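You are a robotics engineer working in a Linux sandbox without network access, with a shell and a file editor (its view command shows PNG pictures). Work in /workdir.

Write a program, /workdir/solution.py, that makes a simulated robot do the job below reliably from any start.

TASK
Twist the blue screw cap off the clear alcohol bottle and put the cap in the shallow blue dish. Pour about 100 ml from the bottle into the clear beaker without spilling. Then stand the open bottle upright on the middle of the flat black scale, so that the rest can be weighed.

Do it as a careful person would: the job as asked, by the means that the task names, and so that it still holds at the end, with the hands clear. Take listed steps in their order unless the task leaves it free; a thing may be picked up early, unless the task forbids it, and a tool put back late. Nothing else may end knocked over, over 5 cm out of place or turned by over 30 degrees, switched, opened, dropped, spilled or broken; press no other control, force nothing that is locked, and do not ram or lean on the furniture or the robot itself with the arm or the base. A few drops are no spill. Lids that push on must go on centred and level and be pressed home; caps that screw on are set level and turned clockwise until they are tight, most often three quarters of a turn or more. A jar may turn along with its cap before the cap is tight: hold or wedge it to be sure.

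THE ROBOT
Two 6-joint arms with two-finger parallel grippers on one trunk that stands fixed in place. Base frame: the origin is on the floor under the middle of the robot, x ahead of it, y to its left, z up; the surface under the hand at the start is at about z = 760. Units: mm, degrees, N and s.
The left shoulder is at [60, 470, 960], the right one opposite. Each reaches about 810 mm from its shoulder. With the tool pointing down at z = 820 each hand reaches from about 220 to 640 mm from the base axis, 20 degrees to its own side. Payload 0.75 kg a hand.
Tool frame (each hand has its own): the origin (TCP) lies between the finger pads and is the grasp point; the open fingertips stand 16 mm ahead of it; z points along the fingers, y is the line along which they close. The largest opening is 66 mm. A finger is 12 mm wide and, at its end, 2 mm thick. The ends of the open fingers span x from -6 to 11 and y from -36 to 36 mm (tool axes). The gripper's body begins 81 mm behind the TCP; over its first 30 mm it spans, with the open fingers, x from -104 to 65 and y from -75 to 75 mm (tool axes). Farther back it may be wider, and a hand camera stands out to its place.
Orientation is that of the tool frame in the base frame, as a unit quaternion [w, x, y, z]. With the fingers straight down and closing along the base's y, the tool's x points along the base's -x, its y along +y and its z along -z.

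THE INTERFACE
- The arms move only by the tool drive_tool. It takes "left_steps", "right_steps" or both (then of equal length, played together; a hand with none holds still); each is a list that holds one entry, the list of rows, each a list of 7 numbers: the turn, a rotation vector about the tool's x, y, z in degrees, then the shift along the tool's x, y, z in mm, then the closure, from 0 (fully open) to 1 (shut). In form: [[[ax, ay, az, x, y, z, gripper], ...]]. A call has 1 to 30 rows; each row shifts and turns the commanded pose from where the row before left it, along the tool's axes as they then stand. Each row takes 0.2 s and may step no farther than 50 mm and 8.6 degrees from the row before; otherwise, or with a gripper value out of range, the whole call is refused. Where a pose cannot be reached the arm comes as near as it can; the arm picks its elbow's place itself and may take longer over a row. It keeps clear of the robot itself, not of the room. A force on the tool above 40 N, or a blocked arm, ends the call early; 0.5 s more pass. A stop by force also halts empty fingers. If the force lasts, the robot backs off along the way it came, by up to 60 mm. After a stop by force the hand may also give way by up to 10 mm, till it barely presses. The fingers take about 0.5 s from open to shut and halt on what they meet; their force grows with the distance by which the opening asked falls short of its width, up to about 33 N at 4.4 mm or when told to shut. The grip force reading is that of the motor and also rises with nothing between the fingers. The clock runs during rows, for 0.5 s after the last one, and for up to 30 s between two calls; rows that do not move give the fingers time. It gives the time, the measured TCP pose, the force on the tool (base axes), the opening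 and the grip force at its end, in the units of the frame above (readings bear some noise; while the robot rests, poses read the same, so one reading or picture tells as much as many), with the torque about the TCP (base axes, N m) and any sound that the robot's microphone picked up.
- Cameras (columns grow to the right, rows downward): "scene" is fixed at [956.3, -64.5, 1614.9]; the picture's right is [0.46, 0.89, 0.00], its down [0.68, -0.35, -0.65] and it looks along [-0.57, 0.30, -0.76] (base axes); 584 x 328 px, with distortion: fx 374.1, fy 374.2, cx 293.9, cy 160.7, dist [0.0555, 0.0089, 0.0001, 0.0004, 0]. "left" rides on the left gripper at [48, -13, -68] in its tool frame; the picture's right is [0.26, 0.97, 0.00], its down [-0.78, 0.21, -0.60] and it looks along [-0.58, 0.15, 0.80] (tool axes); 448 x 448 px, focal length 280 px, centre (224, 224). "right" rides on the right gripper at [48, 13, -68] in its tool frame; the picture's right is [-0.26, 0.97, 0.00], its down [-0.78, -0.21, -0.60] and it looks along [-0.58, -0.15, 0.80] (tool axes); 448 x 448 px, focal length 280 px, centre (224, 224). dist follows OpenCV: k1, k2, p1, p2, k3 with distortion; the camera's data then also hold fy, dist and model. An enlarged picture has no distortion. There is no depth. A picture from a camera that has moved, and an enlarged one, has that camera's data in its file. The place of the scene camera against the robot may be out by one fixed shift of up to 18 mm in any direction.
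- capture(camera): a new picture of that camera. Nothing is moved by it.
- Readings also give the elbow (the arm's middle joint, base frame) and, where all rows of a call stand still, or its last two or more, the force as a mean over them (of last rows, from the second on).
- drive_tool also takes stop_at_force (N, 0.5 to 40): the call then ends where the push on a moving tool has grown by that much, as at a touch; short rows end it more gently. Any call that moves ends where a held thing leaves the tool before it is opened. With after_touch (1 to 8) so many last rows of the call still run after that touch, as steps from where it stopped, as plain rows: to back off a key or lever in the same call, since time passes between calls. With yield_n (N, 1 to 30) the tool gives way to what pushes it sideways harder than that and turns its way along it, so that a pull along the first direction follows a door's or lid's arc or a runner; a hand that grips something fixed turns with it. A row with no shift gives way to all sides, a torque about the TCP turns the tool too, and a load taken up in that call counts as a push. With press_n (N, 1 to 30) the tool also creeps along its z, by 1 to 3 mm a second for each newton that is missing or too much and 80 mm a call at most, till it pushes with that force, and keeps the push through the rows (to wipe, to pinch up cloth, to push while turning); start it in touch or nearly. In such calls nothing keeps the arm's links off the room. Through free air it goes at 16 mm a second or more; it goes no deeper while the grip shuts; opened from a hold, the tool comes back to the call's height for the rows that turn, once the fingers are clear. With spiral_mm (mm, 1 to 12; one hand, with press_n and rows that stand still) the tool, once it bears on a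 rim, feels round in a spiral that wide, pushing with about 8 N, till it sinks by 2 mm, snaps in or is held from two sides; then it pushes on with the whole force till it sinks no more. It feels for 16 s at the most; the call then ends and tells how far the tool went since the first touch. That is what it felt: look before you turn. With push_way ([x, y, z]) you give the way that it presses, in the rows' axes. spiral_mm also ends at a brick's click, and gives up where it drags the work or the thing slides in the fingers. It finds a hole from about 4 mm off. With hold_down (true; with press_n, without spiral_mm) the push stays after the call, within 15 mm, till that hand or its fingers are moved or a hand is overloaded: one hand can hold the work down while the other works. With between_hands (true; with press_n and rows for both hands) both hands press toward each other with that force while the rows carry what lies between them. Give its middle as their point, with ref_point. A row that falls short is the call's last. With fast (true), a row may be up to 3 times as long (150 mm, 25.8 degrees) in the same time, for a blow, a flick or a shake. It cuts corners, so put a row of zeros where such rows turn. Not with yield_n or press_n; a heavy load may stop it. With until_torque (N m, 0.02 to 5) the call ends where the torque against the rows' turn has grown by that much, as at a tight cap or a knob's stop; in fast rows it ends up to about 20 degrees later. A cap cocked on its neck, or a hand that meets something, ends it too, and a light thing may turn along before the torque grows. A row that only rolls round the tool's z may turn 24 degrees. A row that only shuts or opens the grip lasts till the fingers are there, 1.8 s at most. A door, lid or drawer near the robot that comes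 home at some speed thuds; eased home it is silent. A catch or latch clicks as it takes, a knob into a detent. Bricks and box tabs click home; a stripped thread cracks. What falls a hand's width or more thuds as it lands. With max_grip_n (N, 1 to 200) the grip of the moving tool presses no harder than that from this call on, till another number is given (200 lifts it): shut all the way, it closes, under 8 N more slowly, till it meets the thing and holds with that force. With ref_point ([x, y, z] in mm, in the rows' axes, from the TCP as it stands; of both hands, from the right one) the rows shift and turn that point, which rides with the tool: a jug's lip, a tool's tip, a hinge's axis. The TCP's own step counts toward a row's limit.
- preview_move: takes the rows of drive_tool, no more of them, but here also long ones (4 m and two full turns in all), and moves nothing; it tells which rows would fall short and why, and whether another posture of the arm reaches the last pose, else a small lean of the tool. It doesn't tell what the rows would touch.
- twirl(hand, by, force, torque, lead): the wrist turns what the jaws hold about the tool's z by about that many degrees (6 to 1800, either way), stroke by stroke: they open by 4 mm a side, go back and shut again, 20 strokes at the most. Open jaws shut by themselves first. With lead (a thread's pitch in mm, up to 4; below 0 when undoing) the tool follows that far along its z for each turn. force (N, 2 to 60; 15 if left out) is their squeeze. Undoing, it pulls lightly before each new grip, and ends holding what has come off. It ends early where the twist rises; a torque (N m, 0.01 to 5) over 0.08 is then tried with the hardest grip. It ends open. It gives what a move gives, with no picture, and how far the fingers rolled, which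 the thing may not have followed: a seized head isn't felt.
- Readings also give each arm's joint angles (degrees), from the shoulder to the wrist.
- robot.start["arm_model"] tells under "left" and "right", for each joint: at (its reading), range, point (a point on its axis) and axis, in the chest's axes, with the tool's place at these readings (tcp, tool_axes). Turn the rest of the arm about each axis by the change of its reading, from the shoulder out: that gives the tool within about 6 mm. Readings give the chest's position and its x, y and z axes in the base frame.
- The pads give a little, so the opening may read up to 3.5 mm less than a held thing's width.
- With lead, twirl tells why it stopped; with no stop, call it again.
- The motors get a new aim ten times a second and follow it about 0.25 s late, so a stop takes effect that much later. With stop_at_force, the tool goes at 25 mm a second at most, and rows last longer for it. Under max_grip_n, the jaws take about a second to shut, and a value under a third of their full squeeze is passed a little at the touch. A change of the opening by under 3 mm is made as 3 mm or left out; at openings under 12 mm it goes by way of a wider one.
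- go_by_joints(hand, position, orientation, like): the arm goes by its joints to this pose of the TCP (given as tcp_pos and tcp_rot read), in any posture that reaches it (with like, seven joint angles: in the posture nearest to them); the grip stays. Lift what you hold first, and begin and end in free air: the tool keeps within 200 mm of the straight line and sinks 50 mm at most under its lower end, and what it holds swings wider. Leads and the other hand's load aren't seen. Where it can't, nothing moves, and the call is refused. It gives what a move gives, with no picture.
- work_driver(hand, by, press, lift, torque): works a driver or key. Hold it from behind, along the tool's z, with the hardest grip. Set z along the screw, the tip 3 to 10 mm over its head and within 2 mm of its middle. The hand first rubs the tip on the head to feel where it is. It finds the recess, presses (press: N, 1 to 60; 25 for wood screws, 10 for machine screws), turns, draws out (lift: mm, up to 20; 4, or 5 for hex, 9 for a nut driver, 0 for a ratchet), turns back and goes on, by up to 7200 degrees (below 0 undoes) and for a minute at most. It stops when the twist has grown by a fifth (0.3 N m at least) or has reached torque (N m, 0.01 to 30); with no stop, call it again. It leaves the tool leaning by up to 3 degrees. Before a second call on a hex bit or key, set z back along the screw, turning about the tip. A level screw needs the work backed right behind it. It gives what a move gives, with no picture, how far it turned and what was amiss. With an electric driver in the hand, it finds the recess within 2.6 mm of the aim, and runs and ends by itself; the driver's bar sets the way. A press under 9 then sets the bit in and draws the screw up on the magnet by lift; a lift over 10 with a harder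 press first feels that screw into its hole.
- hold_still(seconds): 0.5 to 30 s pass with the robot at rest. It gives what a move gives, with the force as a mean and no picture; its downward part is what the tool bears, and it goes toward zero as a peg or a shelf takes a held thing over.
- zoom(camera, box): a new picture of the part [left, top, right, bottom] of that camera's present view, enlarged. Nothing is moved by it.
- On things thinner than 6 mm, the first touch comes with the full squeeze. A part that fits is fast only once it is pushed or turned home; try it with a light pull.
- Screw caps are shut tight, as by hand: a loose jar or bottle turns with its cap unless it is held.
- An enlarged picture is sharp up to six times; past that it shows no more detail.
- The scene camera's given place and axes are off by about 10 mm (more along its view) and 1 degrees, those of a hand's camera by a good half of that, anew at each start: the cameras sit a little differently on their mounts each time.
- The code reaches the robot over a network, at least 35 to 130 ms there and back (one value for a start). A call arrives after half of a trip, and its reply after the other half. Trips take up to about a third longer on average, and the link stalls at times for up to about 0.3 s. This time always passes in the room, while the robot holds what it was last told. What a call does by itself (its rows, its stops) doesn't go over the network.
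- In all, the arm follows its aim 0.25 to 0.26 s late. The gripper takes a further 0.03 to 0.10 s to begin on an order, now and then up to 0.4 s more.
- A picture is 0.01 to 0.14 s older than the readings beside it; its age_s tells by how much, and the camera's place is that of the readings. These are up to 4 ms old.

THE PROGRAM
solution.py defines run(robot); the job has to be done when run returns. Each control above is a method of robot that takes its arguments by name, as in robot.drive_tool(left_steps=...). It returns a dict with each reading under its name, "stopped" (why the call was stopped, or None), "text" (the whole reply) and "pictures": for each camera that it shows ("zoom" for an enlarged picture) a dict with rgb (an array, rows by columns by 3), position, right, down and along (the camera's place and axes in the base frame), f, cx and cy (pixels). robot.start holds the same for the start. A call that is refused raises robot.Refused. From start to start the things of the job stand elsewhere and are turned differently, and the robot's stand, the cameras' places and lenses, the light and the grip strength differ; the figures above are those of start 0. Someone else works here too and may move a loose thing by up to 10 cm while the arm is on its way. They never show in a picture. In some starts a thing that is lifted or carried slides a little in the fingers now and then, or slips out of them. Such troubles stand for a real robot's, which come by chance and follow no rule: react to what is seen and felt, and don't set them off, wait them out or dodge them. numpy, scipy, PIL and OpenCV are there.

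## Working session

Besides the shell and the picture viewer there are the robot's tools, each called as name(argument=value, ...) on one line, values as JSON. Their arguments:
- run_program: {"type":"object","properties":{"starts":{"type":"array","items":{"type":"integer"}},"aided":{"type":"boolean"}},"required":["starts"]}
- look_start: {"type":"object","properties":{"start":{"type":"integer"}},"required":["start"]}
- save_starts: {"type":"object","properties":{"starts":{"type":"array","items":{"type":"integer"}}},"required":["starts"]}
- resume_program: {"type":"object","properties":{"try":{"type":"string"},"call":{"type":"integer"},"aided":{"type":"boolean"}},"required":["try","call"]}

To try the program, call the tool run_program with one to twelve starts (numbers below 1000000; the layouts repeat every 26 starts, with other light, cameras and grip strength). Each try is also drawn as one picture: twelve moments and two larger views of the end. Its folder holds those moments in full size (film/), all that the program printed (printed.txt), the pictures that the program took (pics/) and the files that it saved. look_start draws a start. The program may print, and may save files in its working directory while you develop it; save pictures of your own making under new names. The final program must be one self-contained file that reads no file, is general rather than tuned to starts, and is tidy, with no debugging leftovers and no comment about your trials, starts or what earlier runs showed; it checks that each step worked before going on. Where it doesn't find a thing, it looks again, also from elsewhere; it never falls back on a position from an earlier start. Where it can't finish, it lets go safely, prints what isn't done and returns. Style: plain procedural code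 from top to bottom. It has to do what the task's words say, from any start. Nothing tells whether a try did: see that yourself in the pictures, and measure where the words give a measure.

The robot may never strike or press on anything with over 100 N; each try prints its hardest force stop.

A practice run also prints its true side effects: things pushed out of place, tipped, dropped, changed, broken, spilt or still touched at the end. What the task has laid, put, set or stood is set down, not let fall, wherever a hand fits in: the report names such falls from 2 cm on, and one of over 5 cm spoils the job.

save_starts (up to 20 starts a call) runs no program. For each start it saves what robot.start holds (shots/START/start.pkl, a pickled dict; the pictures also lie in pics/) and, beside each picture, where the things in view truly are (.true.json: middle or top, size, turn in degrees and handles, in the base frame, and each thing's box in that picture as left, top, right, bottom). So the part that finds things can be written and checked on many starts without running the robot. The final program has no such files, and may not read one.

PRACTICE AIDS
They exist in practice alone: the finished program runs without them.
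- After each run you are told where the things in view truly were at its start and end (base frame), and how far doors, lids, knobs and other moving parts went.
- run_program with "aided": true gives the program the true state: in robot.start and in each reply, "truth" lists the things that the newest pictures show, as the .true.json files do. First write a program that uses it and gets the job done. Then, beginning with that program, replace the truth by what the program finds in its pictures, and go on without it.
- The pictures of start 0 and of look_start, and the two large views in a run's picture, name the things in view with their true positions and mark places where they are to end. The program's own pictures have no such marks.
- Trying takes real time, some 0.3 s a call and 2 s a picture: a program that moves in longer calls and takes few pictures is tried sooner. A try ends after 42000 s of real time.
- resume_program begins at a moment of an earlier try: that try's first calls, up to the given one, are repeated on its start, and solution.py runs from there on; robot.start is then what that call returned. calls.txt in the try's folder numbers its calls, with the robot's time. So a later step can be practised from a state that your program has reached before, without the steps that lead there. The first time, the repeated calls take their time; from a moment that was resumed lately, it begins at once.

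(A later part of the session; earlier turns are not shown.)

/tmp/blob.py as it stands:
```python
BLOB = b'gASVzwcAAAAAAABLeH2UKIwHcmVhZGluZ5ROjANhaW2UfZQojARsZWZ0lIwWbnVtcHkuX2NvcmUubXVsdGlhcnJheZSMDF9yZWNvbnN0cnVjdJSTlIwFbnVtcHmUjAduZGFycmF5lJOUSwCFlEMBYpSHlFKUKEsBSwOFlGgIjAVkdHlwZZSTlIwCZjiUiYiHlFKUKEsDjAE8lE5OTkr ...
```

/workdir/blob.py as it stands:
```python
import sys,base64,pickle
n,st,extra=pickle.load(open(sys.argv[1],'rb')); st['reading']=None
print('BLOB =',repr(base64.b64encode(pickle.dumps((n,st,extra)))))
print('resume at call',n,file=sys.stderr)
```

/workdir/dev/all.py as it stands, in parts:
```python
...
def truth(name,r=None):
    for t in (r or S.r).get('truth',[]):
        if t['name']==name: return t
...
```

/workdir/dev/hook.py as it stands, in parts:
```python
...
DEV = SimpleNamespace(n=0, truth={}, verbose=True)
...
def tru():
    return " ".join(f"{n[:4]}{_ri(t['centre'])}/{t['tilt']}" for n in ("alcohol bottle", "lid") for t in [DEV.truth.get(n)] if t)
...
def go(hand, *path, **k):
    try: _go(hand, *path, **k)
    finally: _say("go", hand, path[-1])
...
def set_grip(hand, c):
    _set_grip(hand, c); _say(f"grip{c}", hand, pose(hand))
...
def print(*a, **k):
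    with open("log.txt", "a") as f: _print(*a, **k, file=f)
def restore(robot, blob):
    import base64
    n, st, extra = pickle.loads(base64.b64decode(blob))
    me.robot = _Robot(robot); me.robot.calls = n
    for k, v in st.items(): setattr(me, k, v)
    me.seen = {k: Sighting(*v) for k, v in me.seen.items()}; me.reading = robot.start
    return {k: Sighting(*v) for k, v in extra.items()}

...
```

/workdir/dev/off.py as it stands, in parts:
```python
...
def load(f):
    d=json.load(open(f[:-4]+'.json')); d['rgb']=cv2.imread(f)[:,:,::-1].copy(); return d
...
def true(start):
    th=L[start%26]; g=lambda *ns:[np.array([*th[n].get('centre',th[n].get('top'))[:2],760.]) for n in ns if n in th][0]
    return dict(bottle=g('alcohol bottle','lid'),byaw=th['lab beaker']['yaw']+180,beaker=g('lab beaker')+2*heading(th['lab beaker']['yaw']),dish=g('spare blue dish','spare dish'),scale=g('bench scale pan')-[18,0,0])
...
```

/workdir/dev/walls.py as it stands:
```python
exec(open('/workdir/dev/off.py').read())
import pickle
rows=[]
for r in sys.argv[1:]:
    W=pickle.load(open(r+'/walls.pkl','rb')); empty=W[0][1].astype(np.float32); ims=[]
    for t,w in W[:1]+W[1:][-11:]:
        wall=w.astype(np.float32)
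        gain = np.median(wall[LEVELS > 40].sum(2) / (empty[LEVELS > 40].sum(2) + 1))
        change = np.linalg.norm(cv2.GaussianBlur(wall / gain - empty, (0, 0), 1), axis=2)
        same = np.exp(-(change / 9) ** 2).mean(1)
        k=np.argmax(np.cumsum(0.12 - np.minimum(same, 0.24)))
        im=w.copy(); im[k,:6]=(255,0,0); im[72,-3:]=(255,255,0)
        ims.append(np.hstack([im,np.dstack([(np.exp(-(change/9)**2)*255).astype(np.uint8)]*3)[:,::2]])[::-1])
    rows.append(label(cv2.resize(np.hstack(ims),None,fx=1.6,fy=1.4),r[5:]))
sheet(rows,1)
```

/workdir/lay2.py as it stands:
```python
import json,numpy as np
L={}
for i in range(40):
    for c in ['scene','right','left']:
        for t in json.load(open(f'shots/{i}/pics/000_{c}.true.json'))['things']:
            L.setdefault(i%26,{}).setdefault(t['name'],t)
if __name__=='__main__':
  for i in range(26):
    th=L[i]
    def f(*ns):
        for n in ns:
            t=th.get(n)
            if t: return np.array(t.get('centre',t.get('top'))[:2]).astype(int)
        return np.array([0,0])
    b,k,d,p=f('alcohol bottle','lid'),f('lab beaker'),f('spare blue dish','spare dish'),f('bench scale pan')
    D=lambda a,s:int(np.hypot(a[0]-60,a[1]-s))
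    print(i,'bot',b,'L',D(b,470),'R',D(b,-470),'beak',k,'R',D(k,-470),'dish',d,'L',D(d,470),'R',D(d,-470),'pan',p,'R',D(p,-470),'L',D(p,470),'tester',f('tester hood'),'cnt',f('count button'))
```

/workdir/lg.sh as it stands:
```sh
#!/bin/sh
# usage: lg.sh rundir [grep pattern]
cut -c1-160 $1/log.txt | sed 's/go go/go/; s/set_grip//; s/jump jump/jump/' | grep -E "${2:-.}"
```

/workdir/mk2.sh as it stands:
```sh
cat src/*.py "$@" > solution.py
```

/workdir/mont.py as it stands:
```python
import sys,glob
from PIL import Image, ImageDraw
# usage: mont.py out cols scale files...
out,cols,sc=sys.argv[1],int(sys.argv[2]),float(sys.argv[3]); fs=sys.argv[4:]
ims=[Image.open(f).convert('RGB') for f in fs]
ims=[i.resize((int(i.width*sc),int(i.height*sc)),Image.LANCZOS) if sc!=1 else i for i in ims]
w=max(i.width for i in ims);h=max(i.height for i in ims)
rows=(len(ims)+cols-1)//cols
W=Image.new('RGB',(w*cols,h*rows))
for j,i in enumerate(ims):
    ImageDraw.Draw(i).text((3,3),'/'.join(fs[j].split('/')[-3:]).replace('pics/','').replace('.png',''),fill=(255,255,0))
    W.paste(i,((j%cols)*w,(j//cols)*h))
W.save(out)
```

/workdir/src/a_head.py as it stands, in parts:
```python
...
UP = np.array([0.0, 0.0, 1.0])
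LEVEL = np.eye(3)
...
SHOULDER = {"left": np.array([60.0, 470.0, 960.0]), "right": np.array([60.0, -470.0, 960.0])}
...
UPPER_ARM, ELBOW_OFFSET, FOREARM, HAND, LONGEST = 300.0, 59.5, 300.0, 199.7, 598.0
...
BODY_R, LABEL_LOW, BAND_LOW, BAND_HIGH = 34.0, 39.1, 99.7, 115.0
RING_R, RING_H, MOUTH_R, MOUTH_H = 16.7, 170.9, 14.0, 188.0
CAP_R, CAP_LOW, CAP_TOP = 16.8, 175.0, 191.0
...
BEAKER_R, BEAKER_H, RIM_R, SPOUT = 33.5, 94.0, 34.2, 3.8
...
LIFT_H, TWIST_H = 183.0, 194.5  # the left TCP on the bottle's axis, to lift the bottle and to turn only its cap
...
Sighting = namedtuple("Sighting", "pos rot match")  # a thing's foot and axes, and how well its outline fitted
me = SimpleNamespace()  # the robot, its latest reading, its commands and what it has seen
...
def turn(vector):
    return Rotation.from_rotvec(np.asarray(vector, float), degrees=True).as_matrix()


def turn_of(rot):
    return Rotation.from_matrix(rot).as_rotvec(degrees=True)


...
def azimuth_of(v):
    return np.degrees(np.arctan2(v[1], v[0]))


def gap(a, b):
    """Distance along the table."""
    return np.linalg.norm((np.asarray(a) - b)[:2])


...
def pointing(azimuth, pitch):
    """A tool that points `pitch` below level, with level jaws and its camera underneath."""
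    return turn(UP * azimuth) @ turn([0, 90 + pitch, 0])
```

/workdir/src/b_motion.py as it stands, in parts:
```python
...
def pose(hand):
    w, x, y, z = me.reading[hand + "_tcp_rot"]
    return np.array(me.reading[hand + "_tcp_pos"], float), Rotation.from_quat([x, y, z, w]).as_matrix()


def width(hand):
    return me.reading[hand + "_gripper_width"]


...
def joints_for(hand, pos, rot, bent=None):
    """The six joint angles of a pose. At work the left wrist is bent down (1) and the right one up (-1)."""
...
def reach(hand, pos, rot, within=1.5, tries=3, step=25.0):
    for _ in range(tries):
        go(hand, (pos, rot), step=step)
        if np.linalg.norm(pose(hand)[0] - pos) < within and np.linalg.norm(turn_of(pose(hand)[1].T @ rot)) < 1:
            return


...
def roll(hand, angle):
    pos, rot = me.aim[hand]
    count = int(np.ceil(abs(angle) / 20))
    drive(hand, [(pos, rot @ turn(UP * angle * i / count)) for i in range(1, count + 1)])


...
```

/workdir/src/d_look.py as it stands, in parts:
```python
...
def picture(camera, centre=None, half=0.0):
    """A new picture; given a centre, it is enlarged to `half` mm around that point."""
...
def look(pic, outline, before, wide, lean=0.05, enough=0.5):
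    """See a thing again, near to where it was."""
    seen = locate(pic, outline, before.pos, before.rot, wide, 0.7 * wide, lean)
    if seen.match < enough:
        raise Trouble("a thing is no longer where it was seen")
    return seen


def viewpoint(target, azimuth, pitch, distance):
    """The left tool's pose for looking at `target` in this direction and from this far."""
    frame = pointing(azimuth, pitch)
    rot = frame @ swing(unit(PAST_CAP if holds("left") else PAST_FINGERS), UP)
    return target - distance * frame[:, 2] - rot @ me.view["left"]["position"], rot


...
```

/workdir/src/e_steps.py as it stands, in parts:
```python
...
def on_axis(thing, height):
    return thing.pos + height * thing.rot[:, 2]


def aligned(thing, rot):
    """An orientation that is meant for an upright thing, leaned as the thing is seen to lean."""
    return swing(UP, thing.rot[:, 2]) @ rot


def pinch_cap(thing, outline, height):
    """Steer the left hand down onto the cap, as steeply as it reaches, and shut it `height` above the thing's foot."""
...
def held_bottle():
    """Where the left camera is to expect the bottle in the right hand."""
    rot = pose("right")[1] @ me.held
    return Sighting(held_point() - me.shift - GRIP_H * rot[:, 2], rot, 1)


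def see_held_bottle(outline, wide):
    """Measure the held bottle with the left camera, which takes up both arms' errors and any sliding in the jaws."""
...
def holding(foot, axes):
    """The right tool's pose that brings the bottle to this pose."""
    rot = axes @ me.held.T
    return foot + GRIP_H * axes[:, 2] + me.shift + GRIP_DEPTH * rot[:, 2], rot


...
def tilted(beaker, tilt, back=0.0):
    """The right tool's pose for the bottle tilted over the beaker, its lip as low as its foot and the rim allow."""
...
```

View /tmp/m.png

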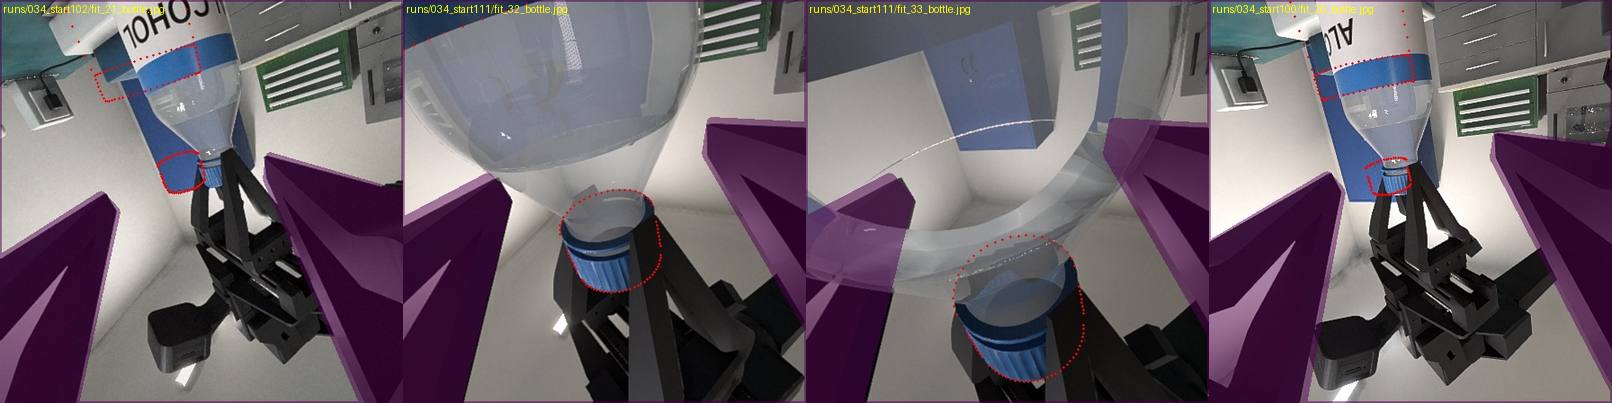

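```bash
cd /workdir; cat > dev/u1.py <<'E'

def tell(tag):
    b, l = DEV.truth["alcohol bottle"], DEV.truth["lid"]
    pl, Rl = pose("left"); pr, Rr = pose("right")
    if not hasattr(DEV, "R0"): DEV.R0, DEV.p0, DEV.l0 = Rr, pr, pl
    print(f"T {tag:>6} bot{np.array(b['centre'])} y{b['yaw']:.0f} t{b['tilt']} lid{np.array(l['centre'])} y{l['yaw']:.0f} t{l['tilt']} L{pl - DEV.l0} R{pr - DEV.p0} {turn_of(DEV.R0.T @ Rr)} w{width('left'):.1f}/{width('right'):.1f}")
def run(robot):
    restore(robot, BLOB)
    bottle = held_bottle()
    go("left", viewpoint(on_axis(bottle, 150), azimuth_of(bottle.pos - SHOULDER["left"]), 58, 210))
    bottle = see_held_bottle(bottle_outline, 25)
    print(DEV.truth["lid"], DEV.truth["alcohol bottle"])
    tell("before")
    pinch_cap(bottle, cap_outline, TWIST_H)
    DEV.l0 = pose("left")[0]
    tell("pinch")
    try:
        for back, on in ((160, -320), (320, -160)):
            set_grip("left", 0.25); tell("open")
            roll("left", back); tell("back")
            set_grip("left", 1); tell("shut")
            for a in range(0, on, -40):
                roll("left", -40); tell(str(a - 40))
    except Trouble as t:
        print(t); tell("stop")
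E
python3 blob.py runs/034_start103/state_069_unscrew.pkl > /tmp/blob.py; sh mk2.sh dev/hook.py /tmp/blob.py dev/u1.py
```

```text
resume at call 69
```

resume_program(try="034_start103", call=69, aided=true)

```text
start 103: the program ran to its end; ended at 106 s after 30 calls; force stops 0; side effects: bottle is still touched; bottle/cap is still touched; picture: runs/035_start103/film.png
truly, at the start (base frame, mm): alcohol bottle middle [371.0, 143.0, 854.0], turned -43.0 degrees; spare dish top [601.0, 70.0, 764.0], turned -90.0 degrees; lab beaker middle [581.0, -68.0, 807.0], turned -90.0 degrees; bench scale pan top [424.0, -20.0, 778.0], turned -90.0 degrees; lid middle [371.0, 143.0, 943.0], turned -43.0 degrees; test button middle [430.0, 335.0, 828.0], slid to -0.0 (shut 0.0, open 4.0); bench scale tare button middle [320.0, -75.0, 779.0], slid to -0.0 (shut 0.0, open 2.0); bench scale middle [406.0, -20.0, 769.0], turned -90.0 degrees; tester hood middle [536.0, 390.0, 862.0], turned to -0.0 degrees (shut 0.0, open 100.0); tester power switch middle [430.0, 450.0, 825.0], turned to 0.0 degrees (shut 0.0, open 24.0); lens cleaning brush middle [500.0, -175.0, 776.0], turned 2.0 degrees; alcohol pump middle [704.0, 130.0, 918.0], slid to -0.0 (shut 0.0, open 13.0); greased lens barrel middle [442.0, -370.0, 872.0], turned -136.0 degrees; greased lens barrel middle [487.0, -360.0, 872.0], turned 155.0 degrees; spare blue dish middle [601.0, 70.0, 772.0], turned -90.0 degrees; grease pump middle [701.0, -30.0, 938.0], slid to -0.0 (shut 0.0, open 13.0)
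truly, at the end (base frame, mm): alcohol bottle middle [306.0, 54.0, 927.0], turned -63.0 degrees; spare dish top [601.0, 70.0, 764.0], turned -90.0 degrees; lab beaker middle [581.0, -68.0, 807.0], turned -90.0 degrees; bench scale pan top [424.0, -20.0, 778.0], turned -90.0 degrees; lid middle [306.0, 54.0, 1024.0], turned -54.0 degrees; count button middle [253.0, 198.0, 810.0], slid to -0.0 (shut 0.0, open 6.0); bench scale middle [406.0, -20.0, 769.0], turned -90.0 degrees; bench scale tare button middle [320.0, -75.0, 779.0], slid to -0.0 (shut 0.0, open 2.0); test button middle [430.0, 335.0, 828.0], slid to -0.0 (shut 0.0, open 4.0); spare blue dish middle [601.0, 70.0, 772.0], turned -90.0 degrees; lens cleaning brush middle [500.0, -175.0, 776.0], turned 2.0 degrees; alcohol pump middle [704.0, 130.0, 918.0], slid to -0.0 (shut 0.0, open 13.0); tester hood middle [536.0, 390.0, 862.0], turned to -0.0 degrees (shut 0.0, open 100.0); grease pump middle [701.0, -30.0, 938.0], slid to -0.0 (shut 0.0, open 13.0); alcohol dispenser middle [730.0, 130.0, 823.0], turned -90.0 degrees; grease dispenser middle [730.0, -30.0, 833.0], turned -90.0 degrees
truly, parts that move: test button slides from 0 (shut) to 4 (open) mm: -0 at the start, -0 to -0 on the way, -0 at the end; bench scale tare button slides from 0 (shut) to 2 (open) mm: -0 at the start, -0 to -0 on the way, -0 at the end; tester hood turns from 0 (shut) to 100 (open) degrees: -0 at the start, -0 to -0 on the way, -0 at the end; tester power switch turns from 0 (shut) to 24 (open) degrees: 0 at the start, 0 to 0 on the way, 0 at the end; alcohol pump slides from 0 (shut) to 13 (open) mm: -0 at the start, -0 to -0 on the way, -0 at the end; grease pump slides from 0 (shut) to 13 (open) mm: -0 at the start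, -0 to -0 on the way, -0 at the end; count button slides from 0 (shut) to 6 (open) mm: -0 at the start, -0 to -0 on the way, -0 at the end
```

```bash
cd /workdir; grep -E '^T|^\{|stop' runs/035_start103/log.txt | cut -c1-330; ls runs/035_start103/*.jpg; python3 mont.py /tmp/m.png 4 0.9 runs/035_start103/fit_04_cap.jpg runs/035_start103/pics/$(ls runs/035_start103/pics | grep png | tail -1)
```

```text
{'name': 'lid', 'centre': [302.0, 62.0, 1026.0], 'size': [34.0, 34.0, 16.0], 'yaw': -57.0, 'tilt': 0, 'foot_top_z': [1018.0, 1034.0]} {'name': 'alcohol bottle', 'centre': [302.0, 61.0, 936.0], 'size': [68.0, 68.0, 188.0], 'yaw': -57.0, 'tilt': 0, 'foot_top_z': [842.0, 1031.0]}
T before bot[302.  61. 936.] y-57 t0 lid[ 302.   62. 1026.] y-57 t0 L[0. 0. 0.] R[0. 0. 0.] [0. 0. 0.] w65.9/59.9
T  pinch bot[301.  61. 935.] y-57 t0 lid[ 301.   62. 1024.] y-57 t0 L[0. 0. 0.] R[-0.6  0.1 -1.7] [ 0.   0.3 -0. ] w32.6/59.9
T   open bot[301.  61. 935.] y-57 t0 lid[ 301.   62. 1024.] y-57 t0 L[-0.1  0.2  0.2] R[-0.6  0.1 -1.8] [ 0.   0.3 -0. ] w49.6/59.9
T   back bot[301.  61. 934.] y-57 t1 lid[ 301.   62. 1024.] y-57 t1 L[-0.5  0.3  0.8] R[-0.6  0.1 -2.1] [0.  0.4 0. ] w49.6/59.9
T   shut bot[302.  61. 934.] y-56 t1 lid[ 300.   60. 1024.] y-56 t1 L[-0.5  0.2  0.9] R[-0.7  0.1 -2.2] [-0.1  0.3 -0.1] w32.6/59.9
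T    -40 bot[303.  60. 934.] y-57 t1 lid[ 303.   61. 1024.] y-17 t1 L[3.5 2.8 0.9] R[ 1.  -0.9 -2.6] [0.2 0.3 0.6] w32.6/59.9
T    -80 bot[305.  59. 933.] y-57 t1 lid[ 305.   60. 1024.] y24 t1 L[4.4 4.3 0.9] R[ 3.4 -2.2 -3.2] [ 0.5  0.4 -0. ] w32.6/59.9
T   -120 bot[306.  59. 933.] y-57 t0 lid[ 306.   58. 1024.] y65 t1 L[4.  4.2 0.9] R[ 4.1 -2.5 -3.2] [0.7 0.4 1. ] w32.6/59.9
T   -160 bot[306.  58. 933.] y-58 t2 lid[ 309.   59. 1024.] y106 t2 L[3.9 4.2 1.1] R[ 4.6 -3.1 -3.5] [0.8 0.5 2.1] w32.6/59.9
T   -200 bot[307.  56. 933.] y-59 t4 lid[ 312.   62. 1024.] y146 t5 L[5.4 5.3 1.1] R[ 6.5 -4.  -3.8] [1.1 0.5 1.7] w32.6/59.9
T   -240 bot[308.  55. 932.] y-60 t6 lid[ 312.   64. 1024.] y-175 t7 L[5.  5.6 1. ] R[ 7.2 -4.4 -4.5] [ 1.1  0.6 -0.1] w32.2/59.9
T   -280 bot[307.  55. 931.] y-59 t6 lid[ 309.   64. 1023.] y-135 t8 L[3.6 3.9 1. ] R[ 5.6 -3.5 -5.2] [0.9 0.9 0.1] w32.2/59.6
T   -320 bot[305.  56. 930.] y-59 t5 lid[ 306.   65. 1023.] y-94 t9 L[3.5 3.6 1.1] R[ 3.4 -2.7 -5.9] [0.6 1.  0.3] w32.2/59.6
T   open bot[302.  58. 930.] y-59 t5 lid[ 304.   66. 1023.] y-93 t5 L[0.9 1.7 1.2] R[ 0.4 -1.  -5.9] [0.3 0.9 0.1] w49.2/59.6
T   back bot[302.  58. 931.] y-59 t5 lid[ 304.   66. 1022.] y149 t5 L[-0.5  0.4  0.7] R[ 0.9 -0.9 -5.5] [0.3 0.9 0.3] w49.2/59.6
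T   shut bot[302.  59. 931.] y-59 t3 lid[ 301.   63. 1022.] y147 t3 L[2.  2.4 0.5] R[ 0.  -0.5 -5.4] [0.1 0.8 0.1] w31.8/59.6
T    -40 bot[303.  58. 930.] y-59 t3 lid[ 303.   63. 1022.] y-174 t3 L[5.1 5.3 0.5] R[ 1.6 -1.5 -5.9] [ 0.3  1.  -0. ] w31.8/59.6
T    -80 bot[305.  58. 930.] y-60 t1 lid[ 303.   59. 1023.] y-134 t5 L[3.7 4.9 0.7] R[ 2.8 -2.  -6.3] [0.5 1.  0.1] w31.8/59.6
T   -120 bot[307.  57. 929.] y-60 t2 lid[ 304.   55. 1023.] y-94 t6 L[1.9 3.4 1.2] R[ 5.1 -3.1 -6.7] [0.8 1.1 0.6] w31.8/59.6
T   -160 bot[306.  54. 927.] y-63 t1 lid[ 306.   54. 1024.] y-54 t7 L[-0.3  1.5  1.1] R[ 5.3 -3.1 -6.3] [0.8 0.9 0.5] w31.8/59.6
runs/035_start103/fit_01_bottle.jpg
runs/035_start103/fit_02_cap.jpg
runs/035_start103/fit_03_cap.jpg
runs/035_start103/fit_04_cap.jpg
```

```bash
cd /workdir; cat > dev/u2.py <<'E'

def run(robot):
    restore(robot, BLOB)
    print("mount", me.mount_error)
    bottle = held_bottle()
    go("left", viewpoint(on_axis(bottle, 150), azimuth_of(bottle.pos - SHOULDER["left"]), 58, 210))
    thing = see_held_bottle(bottle_outline, 25)
    rot = aligned(thing, pointing(azimuth_of(thing.pos - SHOULDER["left"]), 90))
    for standoff, wide in ((50, 22), (22, 10), (0, 6)):
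        reach("left", on_axis(thing, TWIST_H) - standoff * rot[:, 2], rot, within=1.5 + standoff / 10)
        thing = look(picture("left"), cap_outline, thing, wide, enough=0.55)
    at = 0
    for a in (0, 80, 160, 80, 0, -80, -160):
        if a != at: roll("left", a - at)
        at = a
        s = look(picture("left"), cap_outline, thing, 12, enough=0.3)
        p, R = pose("left")
        print("T", a, "tool", R.T @ (on_axis(s, CAP_TOP) - p), "world", on_axis(s, CAP_TOP), "tcp", p, s.match, tru(), me.reading["left_joint angles"])
E
sh mk2.sh dev/hook.py /tmp/blob.py dev/u2.py; python3 - <<'E'
import pickle,glob,numpy as np
np.set_printoptions(precision=1,suppress=True)
E={'left':[],'right':[]}
for f in sorted(glob.glob('/workdir/runs/03[34]_*/state_*_lift_bottle.pkl')):
    st=pickle.load(open(f,'rb'))[1]
    for h in E: E[h].append(st['mount_error'][h])
for h in E: print(h,np.mean(E[h],0),np.std(E[h],0),len(E[h]))
E
```

```text
left [-3.6  0.5  2.1] [4.1 4.4 5.6] 16
right [-1.5  1.3  1.3] [4.7 3.9 6. ] 16
```

resume_program(try="034_start103", call=69, aided=true)

```text
start 103: the program ran to its end; ended at 91 s after 23 calls; force stops 0; side effects: bottle is still touched; picture: runs/036_start103/film.png
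truly, at the start (base frame, mm): alcohol bottle middle [371.0, 143.0, 854.0], turned -43.0 degrees; spare dish top [601.0, 70.0, 764.0], turned -90.0 degrees; lab beaker middle [581.0, -68.0, 807.0], turned -90.0 degrees; bench scale pan top [424.0, -20.0, 778.0], turned -90.0 degrees; lid middle [371.0, 143.0, 943.0], turned -43.0 degrees; test button middle [430.0, 335.0, 828.0], slid to -0.0 (shut 0.0, open 4.0); bench scale tare button middle [320.0, -75.0, 779.0], slid to -0.0 (shut 0.0, open 2.0); bench scale middle [406.0, -20.0, 769.0], turned -90.0 degrees; tester hood middle [536.0, 390.0, 862.0], turned to -0.0 degrees (shut 0.0, open 100.0); tester power switch middle [430.0, 450.0, 825.0], turned to 0.0 degrees (shut 0.0, open 24.0); lens cleaning brush middle [500.0, -175.0, 776.0], turned 2.0 degrees; alcohol pump middle [704.0, 130.0, 918.0], slid to -0.0 (shut 0.0, open 13.0); greased lens barrel middle [442.0, -370.0, 872.0], turned -136.0 degrees; greased lens barrel middle [487.0, -360.0, 872.0], turned 155.0 degrees; spare blue dish middle [601.0, 70.0, 772.0], turned -90.0 degrees; grease pump middle [701.0, -30.0, 938.0], slid to -0.0 (shut 0.0, open 13.0)
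truly, at the end (base frame, mm): alcohol bottle middle [301.0, 61.0, 934.0], turned -57.0 degrees; spare dish top [601.0, 70.0, 764.0], turned -90.0 degrees; lab beaker middle [581.0, -68.0, 807.0], turned -90.0 degrees; bench scale pan top [424.0, -20.0, 778.0], turned -90.0 degrees; lid middle [301.0, 62.0, 1023.0], turned -57.0 degrees; count button middle [253.0, 198.0, 810.0], slid to -0.0 (shut 0.0, open 6.0); bench scale middle [406.0, -20.0, 769.0], turned -90.0 degrees; bench scale tare button middle [320.0, -75.0, 779.0], slid to -0.0 (shut 0.0, open 2.0); test button middle [430.0, 335.0, 828.0], slid to -0.0 (shut 0.0, open 4.0); spare blue dish middle [601.0, 70.0, 772.0], turned -90.0 degrees; lens cleaning brush middle [500.0, -175.0, 776.0], turned 2.0 degrees; tester hood middle [536.0, 390.0, 862.0], turned to -0.0 degrees (shut 0.0, open 100.0); alcohol pump middle [704.0, 130.0, 918.0], slid to -0.0 (shut 0.0, open 13.0); grease pump middle [701.0, -30.0, 938.0], slid to -0.0 (shut 0.0, open 13.0); tester power switch middle [430.0, 450.0, 825.0], turned to 0.0 degrees (shut 0.0, open 24.0); alcohol dispenser middle [730.0, 130.0, 823.0], turned -90.0 degrees
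truly, parts that move: test button slides from 0 (shut) to 4 (open) mm: -0 at the start, -0 to -0 on the way, -0 at the end; bench scale tare button slides from 0 (shut) to 2 (open) mm: -0 at the start, -0 to -0 on the way, -0 at the end; tester hood turns from 0 (shut) to 100 (open) degrees: -0 at the start, -0 to -0 on the way, -0 at the end; tester power switch turns from 0 (shut) to 24 (open) degrees: 0 at the start, 0 to 0 on the way, 0 at the end; alcohol pump slides from 0 (shut) to 13 (open) mm: -0 at the start, -0 to -0 on the way, -0 at the end; grease pump slides from 0 (shut) to 13 (open) mm: -0 at the start, -0 to -0 on the way, -0 at the end; count button slides from 0 (shut) to 6 (open) mm: -0 at the start, -0 to -0 on the way, -0 at the end; zero button slides from 0 (shut) to 4 (open) mm: -0 at the start, -0 to -0 on the way, -0 at the end
```

```bash
cd /workdir; d=$(ls -d runs/* | tail -1); grep -E '^T|^mount' $d/log.txt | cut -c1-230; python3 mont.py /tmp/m.png 4 0.9 $d/fit_0[5678]_cap.jpg
```

```text
mount {'right': array([-8.2,  0.5, -0.8]), 'left': array([-7.1,  6.4,  7.7])}
T 0 tool [-1.  -1.1  6.9] world [ 303.9   55.1 1031.5] tcp [ 304.2   56.6 1038.4] 0.8142857142857143 alco[302  61 935]/1 lid[ 302   62 1024]/1 [59.9, 24.3, 0.0, 60.1, -1.1, 94.5, 1.3]
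T 80 tool [-4.5 -3.1  6.1] world [ 299.1   56.2 1032.3] tcp [ 304.3   56.9 1038.5] 0.9 alco[302  61 935]/1 lid[ 302   62 1024]/1 [59.9, 24.3, 0.0, 60.1, -1.3, 94.5, -78.0]
T 160 tool [-7.6 -0.5  6.9] world [ 298.4   61.3 1031.6] tcp [ 303.9   56.3 1038.7] 0.8285714285714286 alco[302  61 934]/1 lid[ 301   62 1024]/1 [60.0, 24.3, 0.0, 60.1, -1.2, 94.4, -158.4]
T 80 tool [-3.3 -3.6  5.9] world [ 299.3   57.1 1033.1] tcp [ 304.    56.5 1039.1] 0.9285714285714286 alco[302  61 934]/1 lid[ 301   62 1024]/1 [60.0, 24.3, 0.0, 60.1, -1.3, 94.6, -79.4]
T 0 tool [-0.5 -1.3  8. ] world [ 303.7   55.3 1031.3] tcp [ 304.3   56.5 1039.3] 0.8 alco[302  61 934]/1 lid[ 301   62 1023]/1 [59.9, 24.3, 0.0, 60.0, -1.2, 94.6, 0.8]
T -80 tool [-0.5  3.   6. ] world [ 304.    59.2 1033.2] tcp [ 304.4   56.3 1039.2] 0.9571428571428572 alco[302  61 934]/1 lid[ 301   62 1023]/1 [59.9, 24.3, 0.0, 60.1, -1.2, 94.4, 80.6]
T -160 tool [-6.6  1.8  8.3] world [ 301.2   62.4 1031.1] tcp [ 304.    56.3 1039.5] 0.8857142857142857 alco[301  61 934]/1 lid[ 301   62 1023]/1 [59.9, 24.2, 0.0, 60.0, -1.1, 94.5, 160.8]
```

View /tmp/m.png

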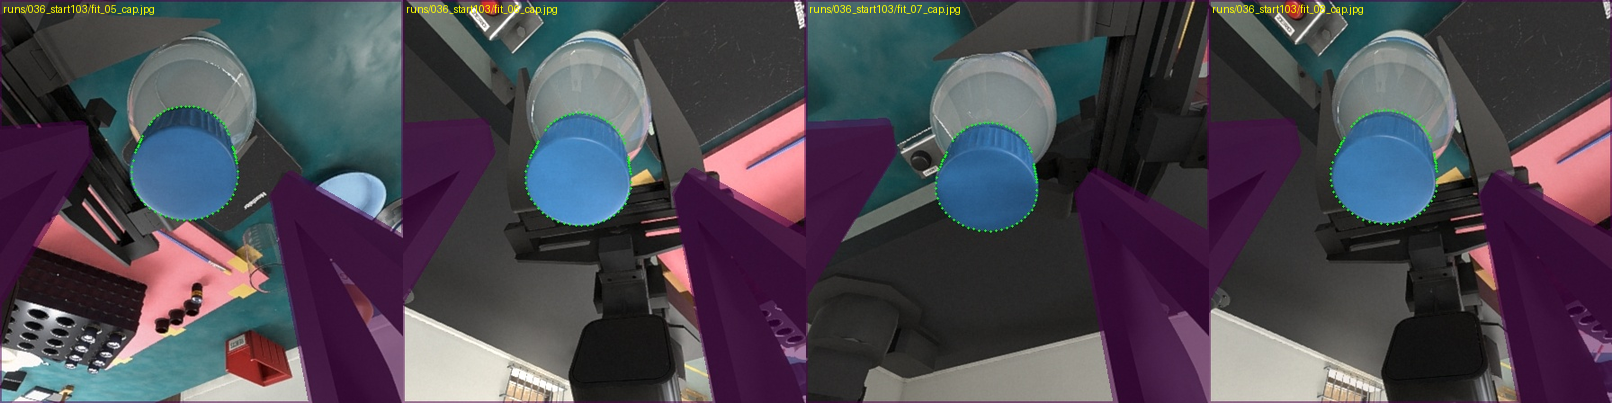

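```bash
cd /workdir; ./lg.sh runs/034_start101 | sed -n '/^#85/,$p' | grep -vE '^STATE|pinch_cap' | cut -c1-125 | head -32; echo; ./lg.sh runs/034_start107 | sed -n '/STEP lift/,/STEP hand/p' | cut -c1-125 | tail -n +4| head -24
```

```text
#85 grip1 unscrew t=93 l [ 306   55 1035] miss=[0 0 0] 0.0 F=[-1  3  0] w=32.3 alco[307  60 927]/2 lid[ 308   62 1019]/2
   TEXT ['stopped in row 6 (left hand): the held thing left the tool; the commanded pose is now the measured one'] stopped in
unscrew: the left arm did not get through (stopped in row 6 (left hand): the held thing left the tool; the commanded pose is 
MISHAP
STEP back_off
#87 go back_off t=96 l [ 307   55 1036] miss=[0 0 2] 0.9 F=[-1  2 -8] w=0.0 alco[303  60 924]/9 lid[ 296   47 1015]/9
#88 go back_off t=98 r [306  73 944] miss=[ 0  0 -1] 0.2 F=[1 0 0] w=58.1 alco[303  60 923]/9 lid[ 296   47 1015]/9
#89 grip0 back_off t=99 l [ 308   54 1038] miss=[0 0 0] 0.0 F=[  8 -14   4] w=65.9 alco[303  60 923]/9 lid[ 296   47 1014]/9
#90 go raise_left t=101 l [ 302   63 1110] miss=[-1  1 10] 1.2 F=[-2  4 -7] w=65.9 alco[303  59 922]/9 lid[ 296   47 1014]/9
STEP unscrew
#91 go unscrew t=105 l [ 277  102 1120] miss=[-1  2 12] 1.6 F=[ 2 -2  2] w=65.9 alco[302  59 921]/8 lid[ 295   47 1012]/8
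#92 see 26 see_held_bottle bottle m=0.41 pos=[303  48 845] d=[-6.5  8.7 10.6] lean=[-3.1 -1.5]
#106 grip0.25 unscrew t=121 l [ 290   38 1024] miss=[0 0 0] 0.0 F=[ 1  0 -3] w=49.6 alco[301  59 919]/9 lid[ 294   47 1010]/9
#108 grip1 unscrew t=124 l [ 290   38 1025] miss=[0 0 0] 0.0 F=[ 2 -2  0] w=33.0 alco[301  59 918]/9 lid[ 294   46 1010]/9
   TEXT ['stopped in row 6 (left hand): the held thing left the tool; the commanded pose is now the measured one'] stopped in
unscrew: the left arm did not get through (stopped in row 6 (left hand): the held thing left the tool; the commanded pose is 
MISHAP
STEP back_off
#110 go back_off t=128 l [ 292   39 1027] miss=[0 0 2] 0.3 F=[-4  8 -6] w=0.0 alco[299  60 915]/19 lid[ 284   33 1003]/19
#111 go back_off t=129 r [300  74 934] miss=[-2  0 -3] 0.6 F=[1 1 1] w=58.0 alco[298  59 913]/19 lid[ 282   34 1000]/19
#112 grip0 back_off t=130 l [ 292   39 1027] miss=[0 0 0] 0.0 F=[ 2 -7  3] w=65.8 alco[297  59 911]/19 lid[282  34 999]/19
#113 go raise_left t=132 l [ 286   42 1093] miss=[0 0 3] 0.4 F=[ -7  14 -11] w=65.8 alco[297  59 910]/19 lid[281  34 998]/19
STEP unscrew
#114 go unscrew t=136 l [ 262   96 1112] miss=[0 1 4] 1.0 F=[ 1 -1 -2] w=65.8 alco[297  59 909]/18 lid[281  34 997]/18
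#115 see 30 see_held_bottle bottle m=0.38 pos=[293  60 834] d=[-3.2 14.6 -0.3] lean=[-4.7 -8.9]
unscrew: a thing is no longer where it was seen
MISHAP
STEP back_off
#125 go back_off t=146 l [ 274   21 1009] miss=[ 0  0 -1] 0.4 F=[  3 -13  10] w=65.9 alco[302  53 897]/17 lid[289  30 986]/17
#126 go back_off t=148 r [304  66 915] miss=[-1 -1 -3] 0.6 F=[2 2 3] w=58.0 alco[301  52 894]/16 lid[288  29 983]/16
#127 grip0 back_off t=148 l [ 274   21 1009] miss=[0 0 0] 0.0 F=[ 2 -8  6] w=65.9 alco[300  51 893]/16 lid[288  29 982]/16
#128 go raise_left t=150 l [ 268   20 1066] miss=[ 3  0 -5] 1.0 F=[-5 11 -8] w=65.8 alco[299  52 892]/16 lid[287  29 981]/16

#44 see 16 find bottle m=0.91 pos=[490  37 762] d=[0.3 0.4 0.1] lean=[-2.9 -1.6]
#45 go pinch_cap t=38 l [464  46 987] miss=[ 0  0 -2] 0.3 F=[-13  14  -6] w=65.9 alco[476  35 854]/0 lid[476  35 943]/0
#46 see 17 pinch_cap cap m=0.89 pos=[484  33 765] d=[-6.8 -4.4  3.6] lean=[-2.9 -1.6]
#47 go pinch_cap t=40 l [467  35 966] miss=[ 0  1 -1] 0.4 F=[-5  5 -5] w=65.9 alco[476  35 854]/0 lid[476  35 943]/0
#48 see 18 pinch_cap cap m=0.90 pos=[484  31 764] d=[ 0.1 -1.7 -1.6] lean=[-2.9 -1.6]
#49 go pinch_cap t=42 l [475  27 947] miss=[0 1 0] 0.3 F=[-13  12  -6] w=65.9 alco[476  35 854]/0 lid[476  35 943]/0
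#50 see 19 pinch_cap cap m=0.90 pos=[483  31 763] d=[-0.7 -0.5 -0.7] lean=[-2.9 -1.6]
#51 go pinch_cap t=43 l [474  25 947] miss=[0 0 2] 0.3 F=[ 2 -2  2] w=65.9 alco[476  35 854]/0 lid[476  35 943]/0
#52 go pinch_cap t=45 l [474  25 945] miss=[ 0 -1 -1] 0.3 F=[ 1 -2  1] w=65.9 alco[476  35 854]/0 lid[476  35 943]/0
#53 grip1 pinch_cap t=46 l [474  25 945] miss=[0 0 0] 0.0 F=[-4  5  0] w=31.9 alco[476  35 854]/0 lid[476  35 944]/0
#54 go lift_bottle t=48 l [475  25 970] miss=[ 1 -1 -5] 0.4 F=[ -5   7 -10] w=31.9 alco[477  35 879]/0 lid[477  34 968]/0
#55 go lift_bottle t=49 l [475  25 970] miss=[ 1  0 -5] 0.7 F=[ 2 -1 -8] w=31.9 alco[477  36 879]/1 lid[477  35 969]/1
   TEXT ['stops so far: 1, the hardest at 40 N', 'stopped in row 6 (left hand): the force on the tool passed its limit at 40 
#56 go lift_bottle t=51 l [462  33 977] miss=[157 -22 -47] 12.4 F=[-16  17 -11] w=31.9 alco[458  46 887]/4 lid[463  42 977]/4
lift_bottle: the left arm did not get through (stopped in row 6 (left hand): the force on the tool passed its limit at 40 N (
MISHAP
STEP back_off
STATE 056_back_off 56
   TEXT ['stops so far: 1, the hardest at 40 N'] None
#57 go back_off t=52 l [464  31 980] miss=[ 2 -1  3] 0.7 F=[  1   1 -12] w=31.9 alco[462  45 890]/4 lid[466  41 979]/4
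   TEXT ['stops so far: 1, the hardest at 40 N'] None
#58 go back_off t=54 r [ 401 -470 1123] miss=[0 0 0] 0.0 F=[ 9 -1  3] w=65.9 alco[462  45 891]/3 lid[466  40 981]/3
   TEXT ['stops so far: 1, the hardest at 40 N'] None
#59 grip0 withdraw_right t=55 r [ 400 -470 1122] miss=[0 0 0] 0.0 F=[ 8 -1  2] w=65.9 alco[463  44 892]/3 lid[466  40 981]/3
```

```bash
cd /workdir; ./lg.sh runs/034_start109 | sed -n '/STEP pour/,/MISHAP/p' | sed '/MISHAP/q' | grep -v ' vol ' | cut -c1-125 | head -30; cat > /tmp/t.py <<'E'
exec(open('/workdir/dev/off.py').read())
me.held=pointing(0,4).T; me.shift=np.zeros(3)
for l in (5,8,4,19,23,12,0):
    b=Sighting(true(l)['beaker'],LEVEL,1)
    print(l,b.pos[:2].round(),*[f"{t}:{joints_for('right',*tilted(b,t))[3:].round().astype(int)}" for t in (48,60,70,80,90,100)])
E
python3 /tmp/t.py
```

```text
STEP pour
STATE 107_pour 107
#108 jump look_from_above t=126 l [ 450   66 1053] miss=[ 0  3 -9] 1.5 F=[-18  18 -10] w=66.0 alco[448   4 907]/4 lid[598  62
#109 see 34 find beaker m=0.75 pos=[579 -73 760] d=[ 5.5 -5.1 -8.2] lean=[2.7 5.1]
#110 go watch t=129 l [495  67 939] miss=[-1  1 -4] 0.5 F=[-10   6  -4] w=66.0 alco[448   4 907]/4 lid[598  62 772]/0
#111 see 35 see_beaker beaker m=0.84 pos=[588 -69 769] d=[8.5 4.1 8.5] lean=[6.1 5.4]
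#112 go pour t=133 r [509 -27 927] miss=[-2  2  0] 0.9 F=[-4 -6 -1] w=59.5 alco[485 -27 917]/35 lid[598  62 772]/0
#113 see 36 see_held_bottle open m=0.45 pos=[438 -28 863] d=[25.9  1.3 10.2] lean=[37.8  5. ]
#114 go pour t=136 r [527 -51 898] miss=[ 1 -1  1] 0.4 F=[ 1 -1  0] w=59.5 alco[502 -49 890]/42 lid[598  62 772]/0
#115 see 37 see_held_bottle open m=0.54 pos=[446 -37 843] d=[-1.9 -0.5  2.2] lean=[42.2 -1.4]
#116 go pour t=138 r [522 -51 892] miss=[0 1 2] 0.3 F=[ 1 -3  0] w=59.5 alco[497 -49 885]/47 lid[598  62 772]/0
#117 see 38 see_held_bottle open m=0.49 pos=[433 -31 847] d=[-2.3  1.7  1.3] lean=[45.8 -4.2]
#118 see 39 see_beaker beaker m=0.84 pos=[587 -69 769] d=[-1.   0.5  0.3] lean=[6.3 5.3]
#119 go pour t=140 r [524 -54 890] miss=[1 0 0] 0.1 F=[-1 -2  0] w=59.5 alco[498 -51 883]/47 lid[598  62 772]/0
#121 go pour t=140 r [523 -53 890] miss=[-1  1 -1] 0.4 F=[4 5 1] w=59.5 alco[497 -51 882]/47 lid[598  62 772]/0
#123 go run_in t=141 r [521 -52 888] miss=[0 1 1] 0.4 F=[-8 -8  0] w=59.5 alco[494 -49 881]/50 lid[598  62 772]/0
#125 go run_in t=142 r [519 -53 885] miss=[1 1 2] 0.6 F=[-11 -10   2] w=59.5 alco[492 -50 879]/53 lid[598  62 772]/0
#127 go run_in t=143 r [516 -53 881] miss=[0 1 1] 0.3 F=[-14 -10   3] w=59.5 alco[489 -51 875]/56 lid[598  62 772]/0
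#129 go run_in t=144 r [514 -52 877] miss=[1 1 1] 0.4 F=[-14 -10   2] w=59.5 alco[486 -50 872]/59 lid[598  62 772]/0
#131 go run_in t=145 r [512 -52 873] miss=[0 1 1] 0.2 F=[-15 -10   3] w=59.5 alco[484 -51 869]/63 lid[598  62 772]/0
#133 go run_in t=146 r [509 -52 869] miss=[0 1 1] 0.4 F=[-16 -10   2] w=59.5 alco[481 -51 864]/65 lid[598  62 772]/0
#135 go run_in t=147 r [508 -53 863] miss=[0 1 0] 0.6 F=[-15 -10   1] w=59.5 alco[480 -52 860]/68 lid[598  62 772]/0
#137 go run_in t=148 r [506 -53 864] miss=[-1  1  1] 0.5 F=[-16 -10   1] w=59.5 alco[478 -52 861]/71 lid[598  62 772]/0
#139 go run_in t=148 r [506 -52 867] miss=[0 1 0] 0.3 F=[-16 -10  -1] w=59.5 alco[479 -52 865]/74 lid[598  62 772]/0
#141 go run_in t=149 r [505 -53 870] miss=[-1  0 -1] 0.5 F=[-6 -3 -4] w=59.5 alco[478 -52 868]/77 lid[598  62 772]/0
   TEXT ['right hand out of reach, approached as far as the arm can: row 1 (row 1: joint 6 at its end (1 is at the shoulder);
#143 go run_in t=150 r [505 -52 871] miss=[-1  0 -5] 3.0 F=[-6 -3 -3] w=59.5 alco[478 -52 869]/78 lid[598  62 772]/0
pour: the right arm did not get through (out of reach)
MISHAP
5 [584. -70.] 48:[-61 -20  93] 60:[-81 -24 121] 70:[-92 -29 139] 80:[-103  -36  158] 90:[-110  -44  172] 100:[-113  -53 -176]
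8 [599. -20.] 48:[-74 -15 109] 60:[-95 -21 138] 70:[-103  -27  154] 80:[-112  -35  170] 90:[-116  -44 -177] 100:[-118  -53 -165]
4 [576. -59.] 48:[-58 -19  91] 60:[-80 -23 121] 70:[-91 -28 139] 80:[-103  -35  158] 90:[-109  -43  173] 100:[-112  -51 -175]
19 [ 596. -220.] 48:[-72 -36  90] 60:[-85 -38 110] 70:[-93 -42 125] 80:[-103  -48  142] 90:[-110  -55  157] 100:[-114  -63  170]
23 [ 504. -138.] 48:[-41 -29  71] 60:[-58 -29  95] 70:[-70 -32 112] 80:[-86 -36 135] 90:[-97 -43 153] 100:[-103  -50  166]
12 [ 576. -220.] 48:[-68 -36  86] 60:[-81 -38 107] 70:[-90 -42 121] 80:[-101  -47  139] 90:[-108  -54  155] 100:[-112  -62  168]
0 [ 549. -120.] 48:[-51 -26  81] 60:[-69 -28 106] 70:[-81 -32 123] 80:[-94 -37 144] 90:[-103  -44  161] 100:[-108  -52  174]
```

```bash
cd /workdir; cat > /tmp/t.py <<'E'
exec(open('/workdir/dev/off.py').read())
me.held=pointing(0,4).T; me.shift=np.zeros(3)
def tilted(beaker, tilt, way, H, back=0.0):
    ground = turn(UP * way)
    axes = ground @ turn([0, tilt, 0])
    lip_over_foot = MOUTH_H * np.cos(np.radians(tilt)) + (BODY_R - MOUTH_R) * np.sin(np.radians(tilt))
    lip = beaker.pos + ground @ [-14 - back, 0, max(BEAKER_H + 24, lip_over_foot + 36) + 0.25 * back]
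    return holding(lip - axes @ [MOUTH_R, 0, MOUTH_H], axes @ turn(UP * H))
pts=np.array([[x,y,z] for x in(-20,20) for y in(-75,75) for z in(-81,-111)]+[[68,y,z] for y in(-8,35) for z in(-55,-95)]+[[-104,y,-100] for y in (-30,30)]+[[x,y,-200] for x in(-35,35) for y in(-35,35)])
for way in (-25,-10,5):
  for H in (55,65,72,80,88):
    J=[];S=[];Z=[];R=[]
    for l in range(26):
        b=Sighting(true(l)['beaker'],LEVEL,1)
        P=[tilted(b,t,way,H) for t in (36,48,60,70,80,90)]
        J.append([joints_for('right',*p) for p in P]); S+=[np.linalg.norm(p[0]-HAND*p[1][:,2]-SHOULDER['right']) for p in P]
        Z+=[(pts@p[1].T+p[0])[:,2].min() for p in P]; R+=[gap(p[0],SHOULDER['right']) for p in P]
    J=np.array(J); J6=J[:,:,5]%360
    print(way,H,'J6@80,90',J6[:,4].max().round(),J6[:,5].max().round(),'J5',J[:,:,4].max().round(),J[:,:,4].min().round(),'stretch',np.round([min(S),max(S)]),'low',min(Z).round(),'R',max(R).round())
E
python3 /tmp/t.py
```

```text
-25 55 J6@80,90 187.0 196.0 J5 -3.0 -39.0 stretch [351. 529.] low 841.0 R 684.0
-25 65 J6@80,90 143.0 162.0 J5 -15.0 -46.0 stretch [344. 513.] low 825.0 R 684.0
-25 72 J6@80,90 125.0 143.0 J5 -25.0 -52.0 stretch [343. 505.] low 814.0 R 684.0
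-25 80 J6@80,90 115.0 129.0 J5 -34.0 -61.0 stretch [347. 500.] low 802.0 R 684.0
-25 88 J6@80,90 109.0 120.0 J5 -43.0 -71.0 stretch [355. 503.] low 792.0 R 684.0
-10 55 J6@80,90 170.0 183.0 J5 -15.0 -55.0 stretch [337. 534.] low 841.0 R 667.0
-10 65 J6@80,90 149.0 164.0 J5 -28.0 -60.0 stretch [342. 521.] low 825.0 R 667.0
-10 72 J6@80,90 138.0 152.0 J5 -36.0 -65.0 stretch [349. 515.] low 814.0 R 667.0
-10 80 J6@80,90 129.0 142.0 J5 -46.0 -72.0 stretch [360. 512.] low 802.0 R 666.0
-10 88 J6@80,90 123.0 134.0 J5 -55.0 -79.0 stretch [373. 519.] low 792.0 R 666.0
5 55 J6@80,90 164.0 178.0 J5 -30.0 -71.0 stretch [347. 555.] low 841.0 R 653.0
5 65 J6@80,90 152.0 166.0 J5 -43.0 -76.0 stretch [362. 546.] low 825.0 R 652.0
5 72 J6@80,90 145.0 159.0 J5 -51.0 -80.0 stretch [376. 543.] low 814.0 R 652.0
5 80 J6@80,90 139.0 151.0 J5 -60.0 -85.0 stretch [392. 541.] low 802.0 R 651.0
5 88 J6@80,90 134.0 146.0 J5 -69.0 -90.0 stretch [408. 551.] low 792.0 R 650.0
```

```bash
cd /workdir; sed -i 's/W\[1:\]\[-11:\]/W[1:][-NW:]/; s/^rows=\[\]/rows=[]; NW=int(os.environ.get("NW",11))/' dev/walls.py; NW=8 python3 dev/walls.py runs/034_start{100,105,108,106}; for s in 100 105 108 106; do grep -E 'run_in|vol' runs/034_start$s/log.txt | tail -16 | sed -E 's/.* vol t=[0-9.]* (.*)/v\1/; s/.*\]\/([0-9]+) lid.*/t\1/' | tr '\n' ' '; echo; done; python3 mont.py /tmp/m2.png 4 0.4 runs/034_start{100,105,108,106}/display.jpg
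```

```text
t64 v0 t67 v0 t70 v0 t73 v0 t76 v0 t79 v0 t81 v81 v126 v131 
t63 v0 t66 v0 t69 v0 t72 v0 t75 v0 t78 v0 t81 v66 v109 v119 
t65 v0 t67 v0 t70 v0 t73 v0 t76 v0 t79 v0 t82 v37 v116 v126 
v0 t69 v0 t72 v0 t75 v0 t78 v47 v76 v80 t79 v83 t81 v104 v109 
```

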